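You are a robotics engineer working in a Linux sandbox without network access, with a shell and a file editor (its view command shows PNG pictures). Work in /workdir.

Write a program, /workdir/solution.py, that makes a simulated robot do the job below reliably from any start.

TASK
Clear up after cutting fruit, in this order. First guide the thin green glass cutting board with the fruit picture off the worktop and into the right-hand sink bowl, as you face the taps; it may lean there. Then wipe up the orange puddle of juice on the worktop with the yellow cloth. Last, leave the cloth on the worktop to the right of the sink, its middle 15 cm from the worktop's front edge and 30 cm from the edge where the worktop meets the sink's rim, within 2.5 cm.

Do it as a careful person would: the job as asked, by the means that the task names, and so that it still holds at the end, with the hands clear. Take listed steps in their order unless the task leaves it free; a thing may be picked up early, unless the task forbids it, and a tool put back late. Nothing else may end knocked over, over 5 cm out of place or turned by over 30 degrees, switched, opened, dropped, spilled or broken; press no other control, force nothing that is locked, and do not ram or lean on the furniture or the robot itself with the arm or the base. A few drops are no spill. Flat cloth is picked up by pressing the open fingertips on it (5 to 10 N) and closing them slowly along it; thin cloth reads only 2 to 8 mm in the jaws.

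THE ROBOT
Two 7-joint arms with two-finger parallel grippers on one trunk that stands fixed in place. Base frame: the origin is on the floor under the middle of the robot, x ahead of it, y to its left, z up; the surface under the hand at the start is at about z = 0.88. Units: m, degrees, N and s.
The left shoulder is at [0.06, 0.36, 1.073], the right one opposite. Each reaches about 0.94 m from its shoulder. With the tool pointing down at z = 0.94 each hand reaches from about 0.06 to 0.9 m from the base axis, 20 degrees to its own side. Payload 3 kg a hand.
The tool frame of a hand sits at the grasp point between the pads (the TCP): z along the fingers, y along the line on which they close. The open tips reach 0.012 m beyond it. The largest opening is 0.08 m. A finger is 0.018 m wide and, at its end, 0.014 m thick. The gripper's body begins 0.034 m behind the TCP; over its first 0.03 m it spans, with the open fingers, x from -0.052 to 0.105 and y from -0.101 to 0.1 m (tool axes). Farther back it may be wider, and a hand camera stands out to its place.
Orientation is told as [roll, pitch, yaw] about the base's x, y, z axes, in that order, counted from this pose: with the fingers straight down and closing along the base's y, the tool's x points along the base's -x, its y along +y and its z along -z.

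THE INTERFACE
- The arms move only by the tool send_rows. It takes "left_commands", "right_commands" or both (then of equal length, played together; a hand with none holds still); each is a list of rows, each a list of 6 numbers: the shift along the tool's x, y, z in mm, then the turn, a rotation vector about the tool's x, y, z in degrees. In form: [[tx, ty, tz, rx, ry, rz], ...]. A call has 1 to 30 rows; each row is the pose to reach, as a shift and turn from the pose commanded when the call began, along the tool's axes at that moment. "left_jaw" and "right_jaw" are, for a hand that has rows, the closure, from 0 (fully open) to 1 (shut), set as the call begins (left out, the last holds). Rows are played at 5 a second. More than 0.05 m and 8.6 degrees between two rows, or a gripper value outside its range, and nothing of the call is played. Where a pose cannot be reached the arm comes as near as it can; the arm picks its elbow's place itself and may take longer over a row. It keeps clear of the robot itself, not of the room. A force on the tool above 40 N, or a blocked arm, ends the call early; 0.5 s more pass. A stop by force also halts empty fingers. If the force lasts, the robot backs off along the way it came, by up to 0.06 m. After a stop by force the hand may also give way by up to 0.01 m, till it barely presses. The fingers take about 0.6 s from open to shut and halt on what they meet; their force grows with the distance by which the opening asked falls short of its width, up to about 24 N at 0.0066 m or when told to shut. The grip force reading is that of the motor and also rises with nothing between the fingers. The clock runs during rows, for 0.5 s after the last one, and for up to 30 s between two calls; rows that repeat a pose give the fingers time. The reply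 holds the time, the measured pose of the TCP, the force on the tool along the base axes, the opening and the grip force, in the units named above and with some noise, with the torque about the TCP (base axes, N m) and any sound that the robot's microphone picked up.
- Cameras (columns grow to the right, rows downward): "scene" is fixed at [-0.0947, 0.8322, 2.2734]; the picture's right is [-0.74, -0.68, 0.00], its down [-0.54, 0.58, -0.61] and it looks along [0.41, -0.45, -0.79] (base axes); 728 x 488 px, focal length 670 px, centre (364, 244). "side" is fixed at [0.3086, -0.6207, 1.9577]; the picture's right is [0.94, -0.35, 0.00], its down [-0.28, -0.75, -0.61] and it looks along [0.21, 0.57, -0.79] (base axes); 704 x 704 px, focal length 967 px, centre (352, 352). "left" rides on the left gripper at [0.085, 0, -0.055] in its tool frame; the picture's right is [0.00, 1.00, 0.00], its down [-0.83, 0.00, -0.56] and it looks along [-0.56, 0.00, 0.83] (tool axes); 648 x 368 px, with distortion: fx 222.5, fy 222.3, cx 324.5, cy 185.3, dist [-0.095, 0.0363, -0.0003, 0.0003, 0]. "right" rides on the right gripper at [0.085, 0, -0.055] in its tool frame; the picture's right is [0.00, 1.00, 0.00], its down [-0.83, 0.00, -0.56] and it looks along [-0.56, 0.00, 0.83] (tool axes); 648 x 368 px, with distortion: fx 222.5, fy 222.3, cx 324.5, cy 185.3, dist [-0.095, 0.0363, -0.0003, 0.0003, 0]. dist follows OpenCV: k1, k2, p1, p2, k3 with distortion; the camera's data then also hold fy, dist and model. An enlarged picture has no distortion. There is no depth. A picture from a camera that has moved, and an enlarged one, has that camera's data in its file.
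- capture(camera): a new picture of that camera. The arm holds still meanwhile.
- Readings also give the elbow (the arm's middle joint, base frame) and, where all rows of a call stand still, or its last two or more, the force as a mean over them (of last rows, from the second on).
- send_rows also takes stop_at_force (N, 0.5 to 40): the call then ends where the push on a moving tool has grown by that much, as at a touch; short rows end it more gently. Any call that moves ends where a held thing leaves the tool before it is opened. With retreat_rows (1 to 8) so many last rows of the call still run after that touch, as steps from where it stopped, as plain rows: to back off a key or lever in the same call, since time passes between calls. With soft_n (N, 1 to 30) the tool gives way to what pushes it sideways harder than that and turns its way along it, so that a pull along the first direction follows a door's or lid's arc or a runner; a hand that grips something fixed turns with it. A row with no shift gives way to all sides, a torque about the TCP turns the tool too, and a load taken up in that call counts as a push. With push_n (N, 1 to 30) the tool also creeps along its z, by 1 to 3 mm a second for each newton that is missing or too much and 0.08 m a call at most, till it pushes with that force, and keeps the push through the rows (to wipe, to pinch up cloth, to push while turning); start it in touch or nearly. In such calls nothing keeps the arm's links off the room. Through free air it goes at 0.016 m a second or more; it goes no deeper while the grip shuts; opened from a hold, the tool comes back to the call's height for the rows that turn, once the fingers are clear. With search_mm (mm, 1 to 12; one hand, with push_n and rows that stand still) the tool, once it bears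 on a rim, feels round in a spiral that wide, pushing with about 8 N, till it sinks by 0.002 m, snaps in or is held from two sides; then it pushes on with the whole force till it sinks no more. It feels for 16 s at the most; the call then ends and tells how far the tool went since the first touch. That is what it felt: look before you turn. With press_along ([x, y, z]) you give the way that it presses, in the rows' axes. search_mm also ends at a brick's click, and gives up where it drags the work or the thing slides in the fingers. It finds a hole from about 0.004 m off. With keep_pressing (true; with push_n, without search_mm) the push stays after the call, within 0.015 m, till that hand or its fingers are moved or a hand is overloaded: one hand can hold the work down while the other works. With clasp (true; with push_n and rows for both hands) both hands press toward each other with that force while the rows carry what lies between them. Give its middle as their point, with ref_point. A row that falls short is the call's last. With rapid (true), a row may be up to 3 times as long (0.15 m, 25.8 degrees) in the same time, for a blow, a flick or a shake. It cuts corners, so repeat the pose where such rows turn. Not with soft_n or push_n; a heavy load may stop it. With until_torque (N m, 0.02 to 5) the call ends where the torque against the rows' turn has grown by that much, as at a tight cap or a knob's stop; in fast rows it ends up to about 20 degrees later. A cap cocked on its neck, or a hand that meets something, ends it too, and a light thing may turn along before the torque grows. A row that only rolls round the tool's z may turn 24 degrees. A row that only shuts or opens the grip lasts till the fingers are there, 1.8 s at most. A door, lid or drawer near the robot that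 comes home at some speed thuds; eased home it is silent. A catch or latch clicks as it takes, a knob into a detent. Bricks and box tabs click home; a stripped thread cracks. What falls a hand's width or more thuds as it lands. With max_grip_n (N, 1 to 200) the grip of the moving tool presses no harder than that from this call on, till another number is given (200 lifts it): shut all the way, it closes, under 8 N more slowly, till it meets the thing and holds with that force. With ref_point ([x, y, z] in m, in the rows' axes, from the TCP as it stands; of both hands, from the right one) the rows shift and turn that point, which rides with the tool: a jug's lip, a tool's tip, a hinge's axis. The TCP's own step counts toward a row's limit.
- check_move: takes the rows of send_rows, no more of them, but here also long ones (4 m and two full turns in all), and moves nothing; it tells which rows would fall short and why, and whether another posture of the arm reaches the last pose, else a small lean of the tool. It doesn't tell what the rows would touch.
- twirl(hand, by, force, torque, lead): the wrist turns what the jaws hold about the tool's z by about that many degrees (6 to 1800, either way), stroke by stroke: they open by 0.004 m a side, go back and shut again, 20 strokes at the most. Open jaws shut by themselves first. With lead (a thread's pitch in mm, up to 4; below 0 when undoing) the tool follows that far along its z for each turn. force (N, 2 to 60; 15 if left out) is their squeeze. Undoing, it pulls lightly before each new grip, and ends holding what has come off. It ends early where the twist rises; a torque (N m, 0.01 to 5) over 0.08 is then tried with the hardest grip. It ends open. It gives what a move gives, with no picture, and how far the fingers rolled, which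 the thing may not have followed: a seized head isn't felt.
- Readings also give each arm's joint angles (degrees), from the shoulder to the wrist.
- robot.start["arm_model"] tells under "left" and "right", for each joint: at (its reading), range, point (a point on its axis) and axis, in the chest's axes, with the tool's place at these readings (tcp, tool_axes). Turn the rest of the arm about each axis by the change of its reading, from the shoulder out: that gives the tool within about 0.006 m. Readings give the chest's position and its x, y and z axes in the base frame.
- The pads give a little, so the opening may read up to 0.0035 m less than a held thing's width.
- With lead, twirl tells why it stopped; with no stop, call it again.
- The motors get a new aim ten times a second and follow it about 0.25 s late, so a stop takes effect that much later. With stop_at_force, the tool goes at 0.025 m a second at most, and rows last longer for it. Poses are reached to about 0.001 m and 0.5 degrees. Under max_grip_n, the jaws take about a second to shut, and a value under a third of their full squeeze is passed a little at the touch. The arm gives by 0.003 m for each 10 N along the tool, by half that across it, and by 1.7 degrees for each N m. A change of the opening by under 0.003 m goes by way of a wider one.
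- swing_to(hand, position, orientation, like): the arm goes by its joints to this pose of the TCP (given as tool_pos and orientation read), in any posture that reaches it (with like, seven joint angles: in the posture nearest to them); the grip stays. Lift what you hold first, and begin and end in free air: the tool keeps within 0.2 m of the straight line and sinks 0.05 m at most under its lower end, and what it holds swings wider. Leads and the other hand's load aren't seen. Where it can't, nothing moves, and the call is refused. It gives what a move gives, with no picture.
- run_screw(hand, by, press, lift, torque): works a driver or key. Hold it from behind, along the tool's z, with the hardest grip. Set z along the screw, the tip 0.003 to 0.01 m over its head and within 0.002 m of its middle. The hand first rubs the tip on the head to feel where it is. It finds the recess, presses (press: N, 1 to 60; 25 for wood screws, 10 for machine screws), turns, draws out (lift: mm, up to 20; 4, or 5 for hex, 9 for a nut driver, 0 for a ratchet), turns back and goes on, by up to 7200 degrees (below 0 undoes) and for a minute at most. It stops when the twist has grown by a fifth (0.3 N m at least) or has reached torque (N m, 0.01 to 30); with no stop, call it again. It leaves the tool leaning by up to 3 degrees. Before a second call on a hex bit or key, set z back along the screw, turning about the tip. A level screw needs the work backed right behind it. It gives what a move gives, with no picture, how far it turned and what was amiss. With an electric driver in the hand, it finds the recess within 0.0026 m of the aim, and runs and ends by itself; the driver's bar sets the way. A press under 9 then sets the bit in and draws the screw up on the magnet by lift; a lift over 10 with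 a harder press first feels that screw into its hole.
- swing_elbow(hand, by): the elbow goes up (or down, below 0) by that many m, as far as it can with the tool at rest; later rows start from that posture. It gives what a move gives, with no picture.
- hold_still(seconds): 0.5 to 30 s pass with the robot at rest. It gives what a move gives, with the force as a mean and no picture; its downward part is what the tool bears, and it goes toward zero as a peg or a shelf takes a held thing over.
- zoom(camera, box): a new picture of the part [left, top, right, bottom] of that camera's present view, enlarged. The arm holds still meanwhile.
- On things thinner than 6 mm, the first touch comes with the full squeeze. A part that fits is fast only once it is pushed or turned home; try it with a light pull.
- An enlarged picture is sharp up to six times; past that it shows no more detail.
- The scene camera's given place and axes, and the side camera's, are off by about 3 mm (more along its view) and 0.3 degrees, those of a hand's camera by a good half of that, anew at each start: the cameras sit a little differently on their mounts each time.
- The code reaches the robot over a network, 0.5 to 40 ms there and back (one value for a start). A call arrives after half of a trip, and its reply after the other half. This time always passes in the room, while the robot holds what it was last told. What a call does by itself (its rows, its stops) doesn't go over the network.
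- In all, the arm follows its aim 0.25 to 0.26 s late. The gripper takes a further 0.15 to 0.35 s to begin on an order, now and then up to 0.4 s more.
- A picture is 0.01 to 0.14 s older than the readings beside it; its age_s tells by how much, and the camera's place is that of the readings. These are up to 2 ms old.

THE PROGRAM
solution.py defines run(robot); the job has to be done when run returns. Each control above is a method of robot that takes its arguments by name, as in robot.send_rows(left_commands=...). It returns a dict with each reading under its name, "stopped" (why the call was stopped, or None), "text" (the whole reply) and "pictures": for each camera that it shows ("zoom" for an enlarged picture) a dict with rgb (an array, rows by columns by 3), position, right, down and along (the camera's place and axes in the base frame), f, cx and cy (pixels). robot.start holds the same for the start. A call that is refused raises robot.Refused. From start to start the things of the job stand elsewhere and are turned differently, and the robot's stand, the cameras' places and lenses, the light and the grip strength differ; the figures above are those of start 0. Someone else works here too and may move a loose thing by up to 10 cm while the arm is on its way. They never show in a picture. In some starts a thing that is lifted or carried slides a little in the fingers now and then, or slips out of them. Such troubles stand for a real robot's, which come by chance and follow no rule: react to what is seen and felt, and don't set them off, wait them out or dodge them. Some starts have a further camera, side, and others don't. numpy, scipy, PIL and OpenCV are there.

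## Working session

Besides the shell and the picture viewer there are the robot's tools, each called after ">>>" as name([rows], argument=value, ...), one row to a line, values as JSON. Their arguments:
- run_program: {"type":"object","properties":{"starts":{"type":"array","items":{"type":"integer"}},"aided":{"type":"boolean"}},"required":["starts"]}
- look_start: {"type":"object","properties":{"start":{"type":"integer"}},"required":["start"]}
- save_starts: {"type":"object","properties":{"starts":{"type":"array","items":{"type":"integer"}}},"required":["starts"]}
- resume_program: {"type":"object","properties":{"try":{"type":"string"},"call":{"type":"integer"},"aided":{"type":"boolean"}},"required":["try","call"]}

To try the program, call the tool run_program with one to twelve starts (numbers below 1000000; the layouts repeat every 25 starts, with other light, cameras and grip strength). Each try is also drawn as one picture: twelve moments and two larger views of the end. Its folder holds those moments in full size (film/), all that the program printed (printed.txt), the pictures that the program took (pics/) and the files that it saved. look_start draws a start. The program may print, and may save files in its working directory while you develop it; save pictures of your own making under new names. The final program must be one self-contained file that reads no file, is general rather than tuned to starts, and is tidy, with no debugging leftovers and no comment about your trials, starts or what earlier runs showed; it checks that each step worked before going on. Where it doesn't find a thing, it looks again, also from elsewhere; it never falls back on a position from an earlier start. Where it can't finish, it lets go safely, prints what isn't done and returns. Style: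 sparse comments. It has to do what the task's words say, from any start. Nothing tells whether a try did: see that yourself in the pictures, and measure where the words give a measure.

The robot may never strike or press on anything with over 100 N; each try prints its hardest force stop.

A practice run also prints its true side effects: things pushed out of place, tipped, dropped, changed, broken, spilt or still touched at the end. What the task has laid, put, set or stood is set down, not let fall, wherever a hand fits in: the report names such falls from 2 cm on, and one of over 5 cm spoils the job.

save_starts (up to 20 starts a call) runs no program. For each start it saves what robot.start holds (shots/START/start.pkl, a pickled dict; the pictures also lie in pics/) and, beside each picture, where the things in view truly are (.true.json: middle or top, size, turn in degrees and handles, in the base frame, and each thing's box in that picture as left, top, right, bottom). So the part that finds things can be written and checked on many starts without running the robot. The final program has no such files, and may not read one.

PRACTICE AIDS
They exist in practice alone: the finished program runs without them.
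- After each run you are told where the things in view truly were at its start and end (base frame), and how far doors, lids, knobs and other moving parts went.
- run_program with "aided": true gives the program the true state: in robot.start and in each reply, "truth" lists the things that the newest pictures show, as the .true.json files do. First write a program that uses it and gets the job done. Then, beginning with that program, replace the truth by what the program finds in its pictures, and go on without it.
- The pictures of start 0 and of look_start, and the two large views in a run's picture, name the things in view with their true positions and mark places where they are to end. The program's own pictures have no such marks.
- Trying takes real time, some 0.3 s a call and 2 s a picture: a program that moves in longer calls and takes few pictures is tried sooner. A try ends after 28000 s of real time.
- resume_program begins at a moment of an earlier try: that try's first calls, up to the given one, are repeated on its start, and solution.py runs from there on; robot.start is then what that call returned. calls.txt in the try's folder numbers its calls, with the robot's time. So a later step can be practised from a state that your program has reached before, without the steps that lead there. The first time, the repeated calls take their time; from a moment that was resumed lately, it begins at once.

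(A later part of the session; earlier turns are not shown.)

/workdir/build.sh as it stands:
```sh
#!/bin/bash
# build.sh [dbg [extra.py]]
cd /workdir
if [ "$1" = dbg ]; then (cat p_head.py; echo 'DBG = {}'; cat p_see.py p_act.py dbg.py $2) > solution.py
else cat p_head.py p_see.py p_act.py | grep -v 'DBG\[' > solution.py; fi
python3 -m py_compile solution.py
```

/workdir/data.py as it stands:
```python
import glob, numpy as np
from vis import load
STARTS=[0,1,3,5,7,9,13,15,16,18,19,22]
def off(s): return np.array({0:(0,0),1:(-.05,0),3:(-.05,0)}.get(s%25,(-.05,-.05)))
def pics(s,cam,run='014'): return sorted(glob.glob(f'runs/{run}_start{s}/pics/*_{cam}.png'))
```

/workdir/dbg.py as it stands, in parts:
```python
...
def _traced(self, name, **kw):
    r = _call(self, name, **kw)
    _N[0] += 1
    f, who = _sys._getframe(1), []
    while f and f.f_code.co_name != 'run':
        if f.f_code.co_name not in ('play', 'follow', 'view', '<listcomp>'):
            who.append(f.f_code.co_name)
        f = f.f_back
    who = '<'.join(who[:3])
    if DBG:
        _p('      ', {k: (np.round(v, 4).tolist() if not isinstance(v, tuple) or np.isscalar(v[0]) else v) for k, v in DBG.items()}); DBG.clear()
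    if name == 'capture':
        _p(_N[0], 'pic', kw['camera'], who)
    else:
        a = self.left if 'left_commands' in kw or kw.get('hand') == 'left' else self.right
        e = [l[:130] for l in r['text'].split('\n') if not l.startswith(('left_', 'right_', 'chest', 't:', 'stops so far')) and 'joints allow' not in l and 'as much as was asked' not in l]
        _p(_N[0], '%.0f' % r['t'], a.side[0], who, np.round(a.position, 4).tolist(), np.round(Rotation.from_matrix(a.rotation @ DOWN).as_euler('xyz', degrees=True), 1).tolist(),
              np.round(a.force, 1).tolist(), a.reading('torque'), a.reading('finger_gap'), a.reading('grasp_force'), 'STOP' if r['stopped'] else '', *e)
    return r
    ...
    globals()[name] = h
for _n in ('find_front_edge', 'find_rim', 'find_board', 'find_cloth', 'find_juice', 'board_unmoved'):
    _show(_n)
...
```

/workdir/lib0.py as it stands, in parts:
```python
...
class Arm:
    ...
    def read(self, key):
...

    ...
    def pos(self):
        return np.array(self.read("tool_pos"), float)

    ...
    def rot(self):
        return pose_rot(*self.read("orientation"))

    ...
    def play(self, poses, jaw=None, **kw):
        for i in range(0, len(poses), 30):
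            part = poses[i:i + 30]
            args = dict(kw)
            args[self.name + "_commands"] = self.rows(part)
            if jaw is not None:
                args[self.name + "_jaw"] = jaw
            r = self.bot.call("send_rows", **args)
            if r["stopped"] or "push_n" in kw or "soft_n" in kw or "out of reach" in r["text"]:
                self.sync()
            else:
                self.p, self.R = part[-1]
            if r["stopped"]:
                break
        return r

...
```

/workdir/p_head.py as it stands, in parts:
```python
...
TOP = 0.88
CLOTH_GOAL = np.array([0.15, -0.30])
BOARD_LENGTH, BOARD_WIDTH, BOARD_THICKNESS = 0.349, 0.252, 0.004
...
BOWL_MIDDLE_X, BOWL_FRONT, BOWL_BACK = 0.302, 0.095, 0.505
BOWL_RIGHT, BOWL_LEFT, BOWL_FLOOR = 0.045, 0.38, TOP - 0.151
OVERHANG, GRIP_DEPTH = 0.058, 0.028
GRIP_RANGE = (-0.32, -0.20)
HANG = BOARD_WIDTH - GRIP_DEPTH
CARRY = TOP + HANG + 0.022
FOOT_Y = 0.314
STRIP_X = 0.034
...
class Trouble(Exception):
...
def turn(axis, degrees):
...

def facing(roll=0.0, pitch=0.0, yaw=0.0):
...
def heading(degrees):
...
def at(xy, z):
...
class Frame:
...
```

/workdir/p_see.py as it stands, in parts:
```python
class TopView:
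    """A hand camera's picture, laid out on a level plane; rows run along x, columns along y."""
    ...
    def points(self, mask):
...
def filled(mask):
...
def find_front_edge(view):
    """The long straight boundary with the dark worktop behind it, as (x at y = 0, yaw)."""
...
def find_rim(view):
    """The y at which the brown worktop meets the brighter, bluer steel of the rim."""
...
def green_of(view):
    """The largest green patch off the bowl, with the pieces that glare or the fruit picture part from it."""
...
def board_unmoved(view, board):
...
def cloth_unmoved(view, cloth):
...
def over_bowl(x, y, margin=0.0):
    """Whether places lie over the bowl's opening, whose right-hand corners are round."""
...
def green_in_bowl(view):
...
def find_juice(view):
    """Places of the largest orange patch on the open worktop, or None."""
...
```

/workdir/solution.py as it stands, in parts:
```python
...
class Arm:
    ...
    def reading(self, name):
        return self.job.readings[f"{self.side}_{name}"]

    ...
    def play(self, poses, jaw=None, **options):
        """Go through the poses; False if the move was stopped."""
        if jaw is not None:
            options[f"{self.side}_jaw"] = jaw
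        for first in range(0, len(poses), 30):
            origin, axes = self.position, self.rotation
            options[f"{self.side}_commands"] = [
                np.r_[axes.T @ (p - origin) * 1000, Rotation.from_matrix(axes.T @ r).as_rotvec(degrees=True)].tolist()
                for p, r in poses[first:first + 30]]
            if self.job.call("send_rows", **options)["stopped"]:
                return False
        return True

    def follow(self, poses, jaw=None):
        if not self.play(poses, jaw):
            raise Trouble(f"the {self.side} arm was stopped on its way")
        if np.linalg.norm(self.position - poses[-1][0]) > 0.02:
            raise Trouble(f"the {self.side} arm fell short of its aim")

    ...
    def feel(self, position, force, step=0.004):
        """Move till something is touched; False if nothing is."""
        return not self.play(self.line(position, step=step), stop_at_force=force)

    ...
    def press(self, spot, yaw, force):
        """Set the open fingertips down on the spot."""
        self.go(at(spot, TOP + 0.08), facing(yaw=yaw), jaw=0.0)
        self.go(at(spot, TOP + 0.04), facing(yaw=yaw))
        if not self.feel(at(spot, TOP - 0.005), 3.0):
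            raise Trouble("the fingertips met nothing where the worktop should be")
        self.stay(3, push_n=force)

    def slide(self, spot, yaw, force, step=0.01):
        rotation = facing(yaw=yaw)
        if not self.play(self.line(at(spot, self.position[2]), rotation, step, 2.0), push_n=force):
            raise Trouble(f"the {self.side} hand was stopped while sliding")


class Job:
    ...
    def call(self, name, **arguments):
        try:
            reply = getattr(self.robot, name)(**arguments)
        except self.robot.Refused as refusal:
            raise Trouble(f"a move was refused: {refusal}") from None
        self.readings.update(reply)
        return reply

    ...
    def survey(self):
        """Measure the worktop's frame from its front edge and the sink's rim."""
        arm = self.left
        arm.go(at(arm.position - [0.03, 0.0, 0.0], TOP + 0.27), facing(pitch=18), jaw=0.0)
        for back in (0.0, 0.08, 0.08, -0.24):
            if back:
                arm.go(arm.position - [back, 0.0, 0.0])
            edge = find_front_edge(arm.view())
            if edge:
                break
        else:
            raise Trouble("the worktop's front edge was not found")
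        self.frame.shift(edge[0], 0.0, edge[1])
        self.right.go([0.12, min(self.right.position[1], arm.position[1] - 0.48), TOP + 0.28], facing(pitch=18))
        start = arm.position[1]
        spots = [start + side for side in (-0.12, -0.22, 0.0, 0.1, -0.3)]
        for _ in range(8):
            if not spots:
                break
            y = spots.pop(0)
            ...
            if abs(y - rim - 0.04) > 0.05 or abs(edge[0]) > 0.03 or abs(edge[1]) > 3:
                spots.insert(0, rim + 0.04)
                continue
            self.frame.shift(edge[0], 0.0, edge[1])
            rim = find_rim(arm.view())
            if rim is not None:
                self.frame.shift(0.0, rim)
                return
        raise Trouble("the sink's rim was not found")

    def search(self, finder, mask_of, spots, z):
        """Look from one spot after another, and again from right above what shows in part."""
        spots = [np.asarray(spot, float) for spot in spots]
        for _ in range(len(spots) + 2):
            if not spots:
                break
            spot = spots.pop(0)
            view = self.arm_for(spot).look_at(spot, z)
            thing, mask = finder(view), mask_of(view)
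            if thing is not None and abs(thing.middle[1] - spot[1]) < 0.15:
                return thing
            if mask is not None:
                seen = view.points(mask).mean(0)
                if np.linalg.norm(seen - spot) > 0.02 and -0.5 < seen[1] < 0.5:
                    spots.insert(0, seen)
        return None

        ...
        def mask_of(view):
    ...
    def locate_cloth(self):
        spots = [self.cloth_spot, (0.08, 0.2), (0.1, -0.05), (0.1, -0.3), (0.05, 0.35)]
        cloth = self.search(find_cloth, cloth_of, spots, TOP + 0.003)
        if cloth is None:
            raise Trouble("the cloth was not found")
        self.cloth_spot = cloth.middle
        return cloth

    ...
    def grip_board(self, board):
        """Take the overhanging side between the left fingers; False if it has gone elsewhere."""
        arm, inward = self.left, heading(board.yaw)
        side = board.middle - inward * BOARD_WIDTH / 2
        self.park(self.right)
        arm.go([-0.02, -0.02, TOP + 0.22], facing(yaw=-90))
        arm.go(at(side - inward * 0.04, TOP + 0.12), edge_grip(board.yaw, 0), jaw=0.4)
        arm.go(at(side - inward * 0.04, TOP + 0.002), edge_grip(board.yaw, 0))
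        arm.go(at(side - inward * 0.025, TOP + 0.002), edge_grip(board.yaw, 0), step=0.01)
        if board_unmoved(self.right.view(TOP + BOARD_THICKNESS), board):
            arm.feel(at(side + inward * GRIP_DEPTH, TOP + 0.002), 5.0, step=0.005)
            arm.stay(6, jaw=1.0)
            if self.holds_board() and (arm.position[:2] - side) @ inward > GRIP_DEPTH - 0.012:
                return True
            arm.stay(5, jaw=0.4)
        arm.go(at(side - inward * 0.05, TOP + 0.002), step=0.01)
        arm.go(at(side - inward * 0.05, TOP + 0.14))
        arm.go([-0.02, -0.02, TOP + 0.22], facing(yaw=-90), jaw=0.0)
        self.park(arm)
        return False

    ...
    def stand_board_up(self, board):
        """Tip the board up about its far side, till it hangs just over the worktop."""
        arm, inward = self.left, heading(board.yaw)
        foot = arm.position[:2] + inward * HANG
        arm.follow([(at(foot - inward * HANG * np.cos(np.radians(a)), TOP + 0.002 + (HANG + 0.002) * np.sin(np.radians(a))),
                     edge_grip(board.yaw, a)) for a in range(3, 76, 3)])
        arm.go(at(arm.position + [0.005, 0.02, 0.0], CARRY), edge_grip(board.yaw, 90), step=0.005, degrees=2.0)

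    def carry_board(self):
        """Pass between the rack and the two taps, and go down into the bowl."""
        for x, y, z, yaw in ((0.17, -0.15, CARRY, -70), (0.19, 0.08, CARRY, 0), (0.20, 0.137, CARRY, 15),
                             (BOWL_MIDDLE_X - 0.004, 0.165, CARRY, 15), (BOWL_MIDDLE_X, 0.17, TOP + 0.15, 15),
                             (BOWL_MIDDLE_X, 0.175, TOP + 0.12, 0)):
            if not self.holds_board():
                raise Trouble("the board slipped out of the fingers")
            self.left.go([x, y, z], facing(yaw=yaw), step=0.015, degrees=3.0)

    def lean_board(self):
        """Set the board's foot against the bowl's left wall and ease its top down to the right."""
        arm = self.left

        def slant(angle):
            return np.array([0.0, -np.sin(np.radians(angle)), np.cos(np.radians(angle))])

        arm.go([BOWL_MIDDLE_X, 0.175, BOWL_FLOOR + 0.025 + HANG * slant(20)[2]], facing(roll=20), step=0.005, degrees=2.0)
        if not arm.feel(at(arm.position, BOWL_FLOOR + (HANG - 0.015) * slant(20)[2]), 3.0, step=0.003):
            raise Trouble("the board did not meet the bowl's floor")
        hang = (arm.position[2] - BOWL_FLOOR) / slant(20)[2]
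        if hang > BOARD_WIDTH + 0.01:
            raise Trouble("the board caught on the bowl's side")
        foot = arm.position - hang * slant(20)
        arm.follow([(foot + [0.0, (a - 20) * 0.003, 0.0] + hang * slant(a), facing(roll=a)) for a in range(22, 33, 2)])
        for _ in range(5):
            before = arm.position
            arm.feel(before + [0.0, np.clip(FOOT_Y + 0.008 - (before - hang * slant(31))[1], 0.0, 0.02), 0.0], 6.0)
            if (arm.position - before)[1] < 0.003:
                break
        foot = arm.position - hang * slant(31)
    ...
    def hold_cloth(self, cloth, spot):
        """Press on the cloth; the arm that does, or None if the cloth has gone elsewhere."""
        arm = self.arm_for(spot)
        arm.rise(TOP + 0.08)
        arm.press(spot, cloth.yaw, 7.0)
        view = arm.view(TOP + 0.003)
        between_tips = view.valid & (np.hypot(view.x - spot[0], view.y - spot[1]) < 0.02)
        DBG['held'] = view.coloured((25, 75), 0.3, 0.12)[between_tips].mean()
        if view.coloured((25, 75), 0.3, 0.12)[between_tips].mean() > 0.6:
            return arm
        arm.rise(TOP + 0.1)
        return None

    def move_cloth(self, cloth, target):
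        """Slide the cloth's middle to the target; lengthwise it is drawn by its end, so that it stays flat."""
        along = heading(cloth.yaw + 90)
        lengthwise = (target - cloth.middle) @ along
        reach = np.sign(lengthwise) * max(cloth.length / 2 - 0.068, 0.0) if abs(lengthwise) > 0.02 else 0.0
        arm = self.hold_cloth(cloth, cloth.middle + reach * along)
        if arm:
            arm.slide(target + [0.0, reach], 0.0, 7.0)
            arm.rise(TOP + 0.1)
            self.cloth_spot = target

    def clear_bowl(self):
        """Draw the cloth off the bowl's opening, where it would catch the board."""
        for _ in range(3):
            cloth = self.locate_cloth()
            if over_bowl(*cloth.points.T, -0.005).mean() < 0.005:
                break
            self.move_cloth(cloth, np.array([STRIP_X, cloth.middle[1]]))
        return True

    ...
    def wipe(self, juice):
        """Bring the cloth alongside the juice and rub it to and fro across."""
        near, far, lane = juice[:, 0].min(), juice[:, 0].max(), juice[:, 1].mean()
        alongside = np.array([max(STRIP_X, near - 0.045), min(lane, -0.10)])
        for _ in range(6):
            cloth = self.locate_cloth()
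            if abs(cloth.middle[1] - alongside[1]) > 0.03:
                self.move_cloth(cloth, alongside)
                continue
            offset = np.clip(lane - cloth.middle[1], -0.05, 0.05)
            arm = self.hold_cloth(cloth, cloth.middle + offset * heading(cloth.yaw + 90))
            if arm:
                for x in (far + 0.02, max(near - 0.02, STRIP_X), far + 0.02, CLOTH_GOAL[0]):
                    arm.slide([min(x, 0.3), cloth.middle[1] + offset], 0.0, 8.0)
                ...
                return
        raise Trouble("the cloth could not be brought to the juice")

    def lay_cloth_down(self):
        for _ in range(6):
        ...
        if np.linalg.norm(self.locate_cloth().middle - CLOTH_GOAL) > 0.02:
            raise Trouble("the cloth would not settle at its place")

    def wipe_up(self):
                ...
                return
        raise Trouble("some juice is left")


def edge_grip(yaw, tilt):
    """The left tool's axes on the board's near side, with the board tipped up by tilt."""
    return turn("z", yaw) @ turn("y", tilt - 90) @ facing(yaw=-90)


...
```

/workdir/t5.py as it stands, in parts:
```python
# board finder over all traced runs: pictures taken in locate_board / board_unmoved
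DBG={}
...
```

View /workdir/pics/o.png

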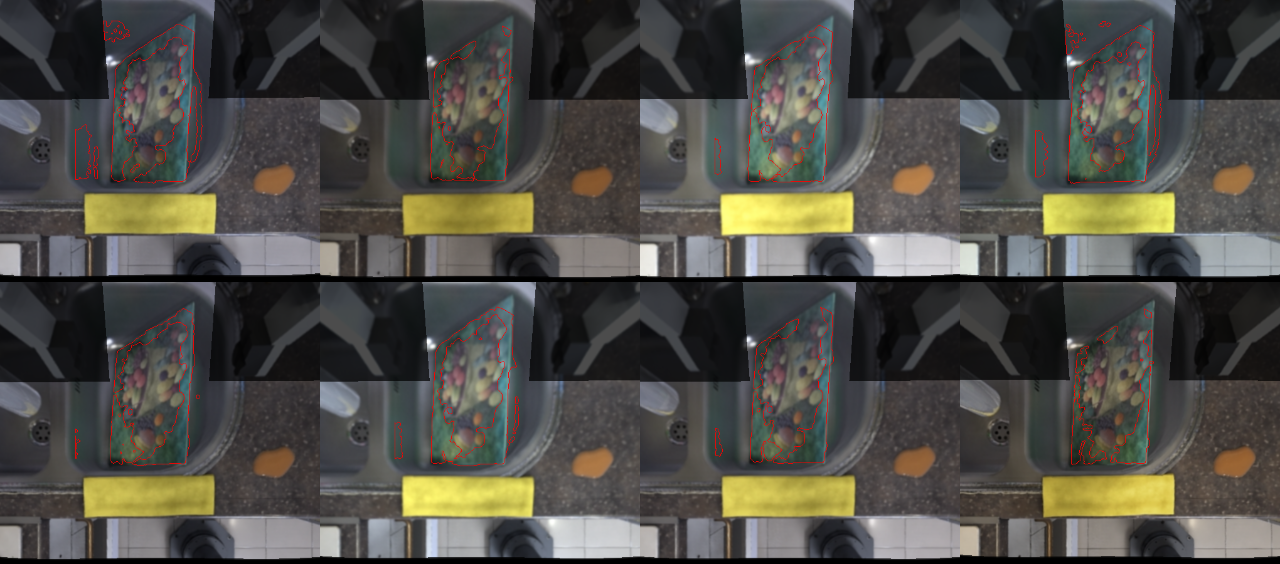

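```bash
cd /workdir && cat > p_act.py <<'E'
def edge_grip(yaw, tilt):
    """The left tool's axes on the board's near side, with the board tipped up by tilt."""
    return turn("z", yaw) @ turn("y", tilt - 90) @ facing(yaw=-90)


def slant(angle):
    """The way up along a board that leans to the right by that angle."""
    return np.array([0.0, -np.sin(np.radians(angle)), np.cos(np.radians(angle))])


class Arm:
    def __init__(self, job, side):
        self.job, self.side, self.trail = job, side, []

    def reading(self, name):
        return self.job.readings[f"{self.side}_{name}"]

    @property
    def position(self):
        return self.job.frame.axes.T @ (np.array(self.reading("tool_pos")) - self.job.frame.origin)

    @property
    def rotation(self):
        return self.job.frame.axes.T @ facing(*self.reading("orientation"))

    def line(self, position, rotation=None, step=0.03, degrees=6.0):
        start, start_rotation = self.position, self.rotation
        shift = np.asarray(position, float) - start
        twist = np.zeros(3) if rotation is None else Rotation.from_matrix(start_rotation.T @ rotation).as_rotvec()
        count = int(np.ceil(max(np.linalg.norm(shift) / step, np.degrees(np.linalg.norm(twist)) / degrees, 1)))
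        return [(start + shift * k / count, start_rotation @ Rotation.from_rotvec(twist * k / count).as_matrix())
                for k in range(1, count + 1)]

    def play(self, poses, jaw=None, **options):
        """Go through the poses; False if the move was stopped."""
        if jaw is not None:
            options[f"{self.side}_jaw"] = jaw
        for first in range(0, len(poses), 30):
            origin, axes, batch = self.position, self.rotation, poses[first:first + 30]
            options[f"{self.side}_commands"] = [
                np.r_[axes.T @ (p - origin) * 1000, Rotation.from_matrix(axes.T @ r).as_rotvec(degrees=True)].tolist()
                for p, r in batch]
            stopped = self.job.call("send_rows", **options)["stopped"]
            self.trail += batch[:1 + int(np.argmin([np.linalg.norm(p - self.position) for p, _ in batch]))]
            if stopped:
                return False
        return True

    def follow(self, poses, jaw=None):
        if not self.play(poses, jaw):
            raise Trouble(f"the {self.side} arm was stopped on its way")
        if np.linalg.norm(self.position - poses[-1][0]) > 0.02:
            raise Trouble(f"the {self.side} arm fell short of its aim")

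    def go(self, position, rotation=None, step=0.03, degrees=6.0, jaw=None):
        self.follow(self.line(position, rotation, step, degrees), jaw)

    def feel(self, position, force, step=0.004):
        """Move till something is touched; False if nothing is."""
        return not self.play(self.line(position, step=step), stop_at_force=force)

    def stay(self, rows, jaw=None, **options):
        return self.play([(self.position, self.rotation)] * rows, jaw, **options)

    def rise(self, height):
        if self.position[2] < height - 0.01:
            self.play(self.line(at(self.position, height)))

    def let_go(self):
        """Open, draw the fingers out along their length and rise."""
        self.stay(6, jaw=0.0)
        if self.position[2] < TOP + 0.24:
            self.play(self.line(self.position - 0.06 * self.rotation[:, 2], step=0.01))
        self.rise(TOP + 0.16)

    def view(self, z=TOP):
        return TopView(self.job.call("capture", camera=self.side)["pictures"][self.side], self.job.frame, z)

    def hover(self, spot):
        self.rise(TOP + 0.1)
        self.go([np.clip(spot[0] + 0.04, -0.02, 0.15), spot[1], TOP + 0.28], facing(pitch=18), jaw=0.0)

    def look_at(self, spot, z=TOP):
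        self.hover(spot)
        return self.view(z)

    def press(self, spot, yaw, force):
        """Set the open fingertips down on the spot."""
        self.rise(TOP + 0.08)
        self.go(at(spot, TOP + 0.08), facing(yaw=yaw), jaw=0.0)
        self.go(at(spot, TOP + 0.04), facing(yaw=yaw))
        if not self.feel(at(spot, TOP - 0.005), 3.0):
            raise Trouble("the fingertips met nothing where the worktop should be")
        self.stay(3, push_n=force)

    def slide(self, spot, force, step=0.01):
        if not self.play(self.line(at(spot, self.position[2]), facing(), step, 2.0), push_n=force):
            raise Trouble(f"the {self.side} hand was stopped while sliding")


class Job:
    def __init__(self, robot):
        self.robot, self.readings, self.frame = robot, dict(robot.start), Frame()
        self.left, self.right = Arm(self, "left"), Arm(self, "right")
        self.board_spots, self.cloth_spots = [], []

    def call(self, name, **arguments):
        try:
            reply = getattr(self.robot, name)(**arguments)
        except self.robot.Refused as refusal:
            raise Trouble(f"a move was refused: {refusal}") from None
        self.readings.update(reply)
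        return reply

    def park(self, arm):
        arm.rise(TOP + 0.15)
        if arm is self.left:
            arm.go([0.09, 0.22, TOP + 0.28], facing(pitch=18))
        else:
            arm.go([0.03, -0.62, TOP + 0.26], facing(roll=25, pitch=10))

    def arm_for(self, *spots):
        """The arm on the side of the spots, with the other one out of its way."""
        on_left = (self.frame.origin + self.frame.axes @ at(np.mean(spots, 0), TOP))[1] > 0.0
        arm, other = (self.left, self.right) if on_left else (self.right, self.left)
        if min(abs(other.position[1] - spot[1]) for spot in spots) < 0.36 or other.position[2] < TOP + 0.2:
            self.park(other)
        return arm

    def survey(self):
        """Measure the worktop's frame from its front edge and the sink's rim."""
        arm = self.left
        arm.go(at(arm.position - [0.03, 0.0, 0.0], TOP + 0.27), facing(pitch=18), jaw=0.0)
        for back in (0.0, 0.08, 0.08, -0.24):
            if back:
                arm.go(arm.position - [back, 0.0, 0.0])
            edge = find_front_edge(arm.view())
            if edge:
                break
        else:
            raise Trouble("the worktop's front edge was not found")
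        self.frame.shift(edge[0], 0.0, edge[1])
        self.right.hover([0.08, min(self.right.position[1], arm.position[1] - 0.48)])
        spots = [arm.position[1] + side for side in (-0.12, -0.22, 0.0, 0.1, -0.3)]
        for _ in range(8):
            if not spots:
                break
            y = spots.pop(0)
            view = arm.look_at([0.10, y])
            edge = find_front_edge(view)
            if edge is None:
                continue
            self.frame.shift(edge[0], 0.0, edge[1])
            rim = find_rim(arm.view())
            if rim is None:
                continue
            if abs(y - rim - 0.04) < 0.05 and abs(edge[0]) < 0.03 and abs(edge[1]) < 3:
                self.frame.shift(0.0, rim)
                return
            spots.insert(0, rim + 0.04)
        raise Trouble("the sink's rim was not found")

    def search(self, finder, mask_of, spots, z):
        """Look from one spot after another, and again from right above what shows in part."""
        spots = [np.asarray(spot, float) for spot in spots]
        for _ in range(len(spots) + 2):
            if not spots:
                break
            spot = spots.pop(0)
            view = self.arm_for(spot).look_at(spot, z)
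            thing, mask = finder(view), mask_of(view)
            if thing is not None and abs(thing.middle[1] - spot[1]) < 0.15:
                return thing
            if mask is not None:
                seen = view.points(filled(mask)).mean(0)
                if np.linalg.norm(seen - spot) > 0.02 and abs(seen[1]) < 0.5:
                    spots.insert(0, seen)
        return None

    def locate_board(self):
        spots = self.board_spots + [(0.1, -0.3), (0.03, -0.2), (0.03, -0.42), (0.1, -0.05)]
        board = self.search(find_board, green_of, spots, TOP + BOARD_THICKNESS)
        if board is None:
            raise Trouble("the board was not found lying on the worktop")
        self.board_spots = [board.middle]
        return board

    def locate_cloth(self):
        spots = self.cloth_spots + [(0.08, 0.2), (0.1, -0.05), (0.1, -0.3), (0.03, 0.35)]
        cloth = self.search(find_cloth, cloth_of, spots, TOP + 0.003)
        if cloth is None:
            raise Trouble("the cloth was not found")
        self.cloth_spots = [cloth.middle]
        return cloth

    def locate_juice(self, spots):
        for spot in spots:
            juice = find_juice(self.arm_for(spot).look_at(spot))
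            if juice is not None:
                return juice
        return None

    def pull_board(self, board, target):
        arm, off_middle = self.right, np.array([0.03, 0.0])
        self.left.hover([0.08, board.middle[1] + 0.37])
        arm.press(board.middle + off_middle[0] * heading(board.yaw), board.yaw, 10.0)
        if board_unmoved(self.left.view(TOP + BOARD_THICKNESS), board):
            arm.slide(target + off_middle, 10.0, step=0.008)
            self.board_spots = [target]
        arm.rise(TOP + 0.1)

    def holds_board(self):
        return 0.002 < self.left.reading("finger_gap") < 0.009

    def grip_board(self, board):
        """Take the overhanging side between the left fingers; False if it has gone elsewhere."""
        arm, inward, level = self.left, heading(board.yaw), edge_grip(board.yaw, 0)
        side = board.middle - inward * BOARD_WIDTH / 2
        self.park(self.right)
        arm.go([-0.02, -0.02, TOP + 0.22], facing(yaw=-90))
        arm.go(at(side - inward * 0.04, TOP + 0.12), level, jaw=0.4)
        if not board_unmoved(self.right.view(TOP + BOARD_THICKNESS), board):
            return False
        if arm.feel(at(side - inward * 0.04, TOP + 0.002), 4.0, step=0.005):
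            return False
        arm.go(at(side - inward * 0.025, TOP + 0.002), level, step=0.01)
        arm.feel(at(side + inward * GRIP_DEPTH, TOP + 0.002), 5.0, step=0.005)
        arm.stay(6, jaw=1.0)
        arm.trail = [(arm.position, arm.rotation)]
        return (self.holds_board() and (arm.position[:2] - side) @ inward > GRIP_DEPTH - 0.012
                and board_unmoved(self.right.view(TOP + BOARD_THICKNESS), board))

    def stand_board_up(self, board):
        """Tip the board up about its far side, till it hangs just over the worktop."""
        arm, inward = self.left, heading(board.yaw)
        foot = arm.position[:2] + inward * HANG
        angles = np.radians(np.arange(3, 76, 3))
        arm.follow([(at(foot - inward * HANG * np.cos(a), TOP + 0.002 + (HANG + 0.002) * np.sin(a)),
                     edge_grip(board.yaw, np.degrees(a))) for a in angles])
        arm.go(at(arm.position + [0.005, 0.02, 0.0], CARRY), edge_grip(board.yaw, 90), step=0.005, degrees=2.0)

    def carry_board(self):
        """Pass between the rack and the two taps, and go down into the bowl."""
        for x, y, z, yaw in ((0.17, -0.15, CARRY, -70), (0.19, 0.08, CARRY, 0), (0.20, 0.137, CARRY, 15),
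                             (BOWL_MIDDLE_X - 0.004, 0.165, CARRY, 15), (BOWL_MIDDLE_X, 0.17, TOP + 0.15, 15),
                             (BOWL_MIDDLE_X, 0.175, TOP + 0.12, 0)):
            if not self.holds_board():
                raise Trouble("the board slipped out of the fingers")
            self.left.go([x, y, z], facing(yaw=yaw), step=0.015, degrees=3.0)

    def set_foot_down(self):
        """Stand the board on the bowl's floor and push its foot to the left wall; gives the foot's place."""
        arm = self.left
        arm.go(at(arm.position, BOWL_FLOOR + 0.025 + HANG * slant(20)[2]), facing(roll=20), step=0.005, degrees=2.0)
        if not arm.feel(at(arm.position, BOWL_FLOOR + (HANG - 0.015) * slant(20)[2]), 3.0, step=0.003):
            raise Trouble("the board did not meet the bowl's floor")
        hang = (arm.position[2] - BOWL_FLOOR) / slant(20)[2]
        if hang > BOARD_WIDTH + 0.01:
            raise Trouble("the board caught on the bowl's side")
        foot = arm.position - hang * slant(20)
        arm.follow([(foot + [0.0, (a - 20) * 0.003, 0.0] + hang * slant(a), facing(roll=a)) for a in range(22, 33, 2)])
        for _ in range(5):
            before = arm.position
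            arm.feel(before + [0.0, np.clip(FOOT_Y - (before - hang * slant(31))[1], 0.0, 0.02), 0.0], 6.0)
            if (arm.position - before)[1] < 0.003:
                break
        return arm.position - hang * slant(31)

    def lean_board(self, foot):
        """Open the jaws and ease the board's top down on the lower finger till it rests."""
        for angle, roll, gap, depth in ((32, 32, 0.02, 0.024), (35, 30, 0.05, 0.023), (39, 24, 0.08, 0.020),
                                        (44, 17, 0.08, 0.016), (48, 10, 0.08, 0.013), (52, 4, 0.08, 0.011),
                                        (56, 0, 0.08, 0.008), (59, 0, 0.08, 0.0)):
            rotation = facing(roll=roll)
            position = foot + BOARD_WIDTH * slant(angle) + rotation @ [0.0, gap / 2 - 0.002, depth]
            position[2] = max(position[2], TOP - 0.018)
            self.left.go(position, rotation, step=0.003, degrees=1.2, jaw=1 - gap / 0.08)

    def take_board_over(self, board):
        """From the grip to the bowl; where that fails, a board still held goes back the way it came."""
        try:
            self.stand_board_up(board)
            self.carry_board()
            self.lean_board(self.set_foot_down())
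        except Trouble as trouble:
            print(f"Trying again: {trouble}.")
            if self.holds_board():
                self.left.follow(self.left.trail[::-1])

    def leave_board(self):
        arm = self.left
        arm.let_go()
        if arm.position[0] < 0.0:
            arm.go([-0.02, -0.02, TOP + 0.22], facing(yaw=-90))
        else:
            arm.go([0.16, min(arm.position[1], 0.15), max(arm.position[2], TOP + 0.2)])
        self.park(arm)

    def board_in_bowl(self):
        for spot in ((0.11, 0.18), (0.05, 0.26)):
            view = self.left.look_at(spot, TOP - 0.05)
            if green_in_bowl(view) and green_of(view) is None:
                return True
        return False

    def put_board_in_sink(self):
        for _ in range(10):
            board = self.locate_board()
            target = np.array([BOARD_WIDTH / 2 - OVERHANG, np.clip(board.middle[1], *GRIP_RANGE)])
            if (np.abs(board.middle - target) > [0.009, 0.015]).any() or abs(board.yaw) > 8:
                self.pull_board(board, target)
                continue
            self.clear_bowl()
            gripped = self.grip_board(board)
            if gripped:
                self.take_board_over(board)
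            self.leave_board()
            if gripped and self.board_in_bowl():
                return
        raise Trouble("the board could not be brought to the bowl")

    def hold_cloth(self, cloth, spot, end):
        """Press on the cloth; the arm that does, or None if the cloth has gone elsewhere."""
        arm = self.arm_for(spot, end)
        arm.press(spot, cloth.yaw, 7.0)
        if cloth_unmoved(arm.view(TOP + 0.003), cloth):
            return arm
        arm.rise(TOP + 0.1)
        return None

    def move_cloth(self, cloth, target):
        """Slide the cloth's middle to the target; lengthwise it is drawn by its end, so that it stays flat."""
        along = heading(cloth.yaw + 90)
        lengthwise = (target - cloth.middle) @ along
        reach = np.sign(lengthwise) * max(cloth.length / 2 - 0.068, 0.0) if abs(lengthwise) > 0.02 else 0.0
        arm = self.hold_cloth(cloth, cloth.middle + reach * along, target + [0.0, reach])
        if arm:
            arm.slide(target + [0.0, reach], 7.0)
            arm.rise(TOP + 0.1)
            self.cloth_spots = [target]

    def clear_bowl(self):
        """Draw the cloth off the bowl's opening, where it would catch the board."""
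        for _ in range(4):
            cloth = self.locate_cloth()
            if over_bowl(*cloth.points.T, -0.005).mean() < 0.005:
                return
            self.move_cloth(cloth, np.array([STRIP_X, cloth.middle[1]]))

    def wipe(self, juice):
        """Bring the cloth alongside the juice and rub it to and fro across."""
        near, far, lane = juice[:, 0].min(), juice[:, 0].max(), juice[:, 1].mean()
        alongside = np.array([max(STRIP_X, near - 0.056), min(lane, -0.10)])
        for _ in range(6):
            cloth = self.locate_cloth()
            if abs(cloth.middle[1] - alongside[1]) > 0.03:
                self.move_cloth(cloth, alongside)
                continue
            spot = cloth.middle + np.clip(lane - cloth.middle[1], -0.05, 0.05) * heading(cloth.yaw + 90)
            arm = self.hold_cloth(cloth, spot, spot)
            if arm:
                for x in (far + 0.02, near - 0.02, far + 0.02, CLOTH_GOAL[0]):
                    arm.slide([np.clip(x, STRIP_X, 0.3), spot[1]], 8.0)
                arm.rise(TOP + 0.1)
                self.cloth_spots = [np.array([CLOTH_GOAL[0], cloth.middle[1]])]
                return
        raise Trouble("the cloth could not be brought to the juice")

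    def wipe_up(self):
        spots = [(0.11, -0.06), (0.11, -0.28)]
        juice = self.locate_juice(spots + [(0.02, -0.14), (0.02, 0.04)])
        if juice is None:
            raise Trouble("the juice was not found")
        for _ in range(4):
            self.wipe(juice)
            self.lay_cloth_down()
            juice = self.locate_juice(spots)
            if juice is None:
                return
        raise Trouble("some juice is left")

    def lay_cloth_down(self):
        for allowed in (0.009, 0.009, 0.009, 0.012, 0.015, 0.02, 0.02):
            cloth = self.locate_cloth()
            if np.linalg.norm(cloth.middle - CLOTH_GOAL) < allowed:
                return
            self.move_cloth(cloth, CLOTH_GOAL)
        raise Trouble("the cloth would not settle at its place")

    def withdraw(self):
        """Set down what is held and take both hands off the work."""
        for arm in (self.left, self.right):
            try:
                if arm is self.left and self.holds_board():
                    arm.feel(at(arm.position, max(arm.position[2] - 0.2, TOP)), 4.0)
                arm.let_go()
            except Trouble as trouble:
                print(f"The {arm.side} hand is not clear: {trouble}.")


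def run(robot):
    job = Job(robot)
    steps = [("measuring the worktop", job.survey), ("putting the board in the bowl", job.put_board_in_sink),
             ("wiping up the juice", job.wipe_up), ("laying the cloth at its place", job.lay_cloth_down)]
    for number, (_, step) in enumerate(steps):
        try:
            step()
        except Trouble as trouble:
            job.withdraw()
            print(f"Stopped: {trouble}. Not done: {', '.join(name for name, _ in steps[number:])}.")
            return
    print("Done: the board is in the bowl, the juice is wiped up and the cloth lies at its place.")
E
sed -i 's/^FOOT_Y = 0.314/FOOT_Y = 0.322/' p_head.py
python3 - <<'E'
s=open('/workdir/dbg.py').read()
s=s.replace("np.round(a.force, 1).tolist()","np.round(self.frame.axes.T @ np.array(a.reading('ft_force')), 1).tolist()")
s=s.replace("'find_juice', 'board_unmoved')","'find_juice', 'board_unmoved', 'cloth_unmoved', 'green_in_bowl')")
open('/workdir/dbg.py','w').write(s)
E
./build.sh dbg
```

```text
(no output)
```

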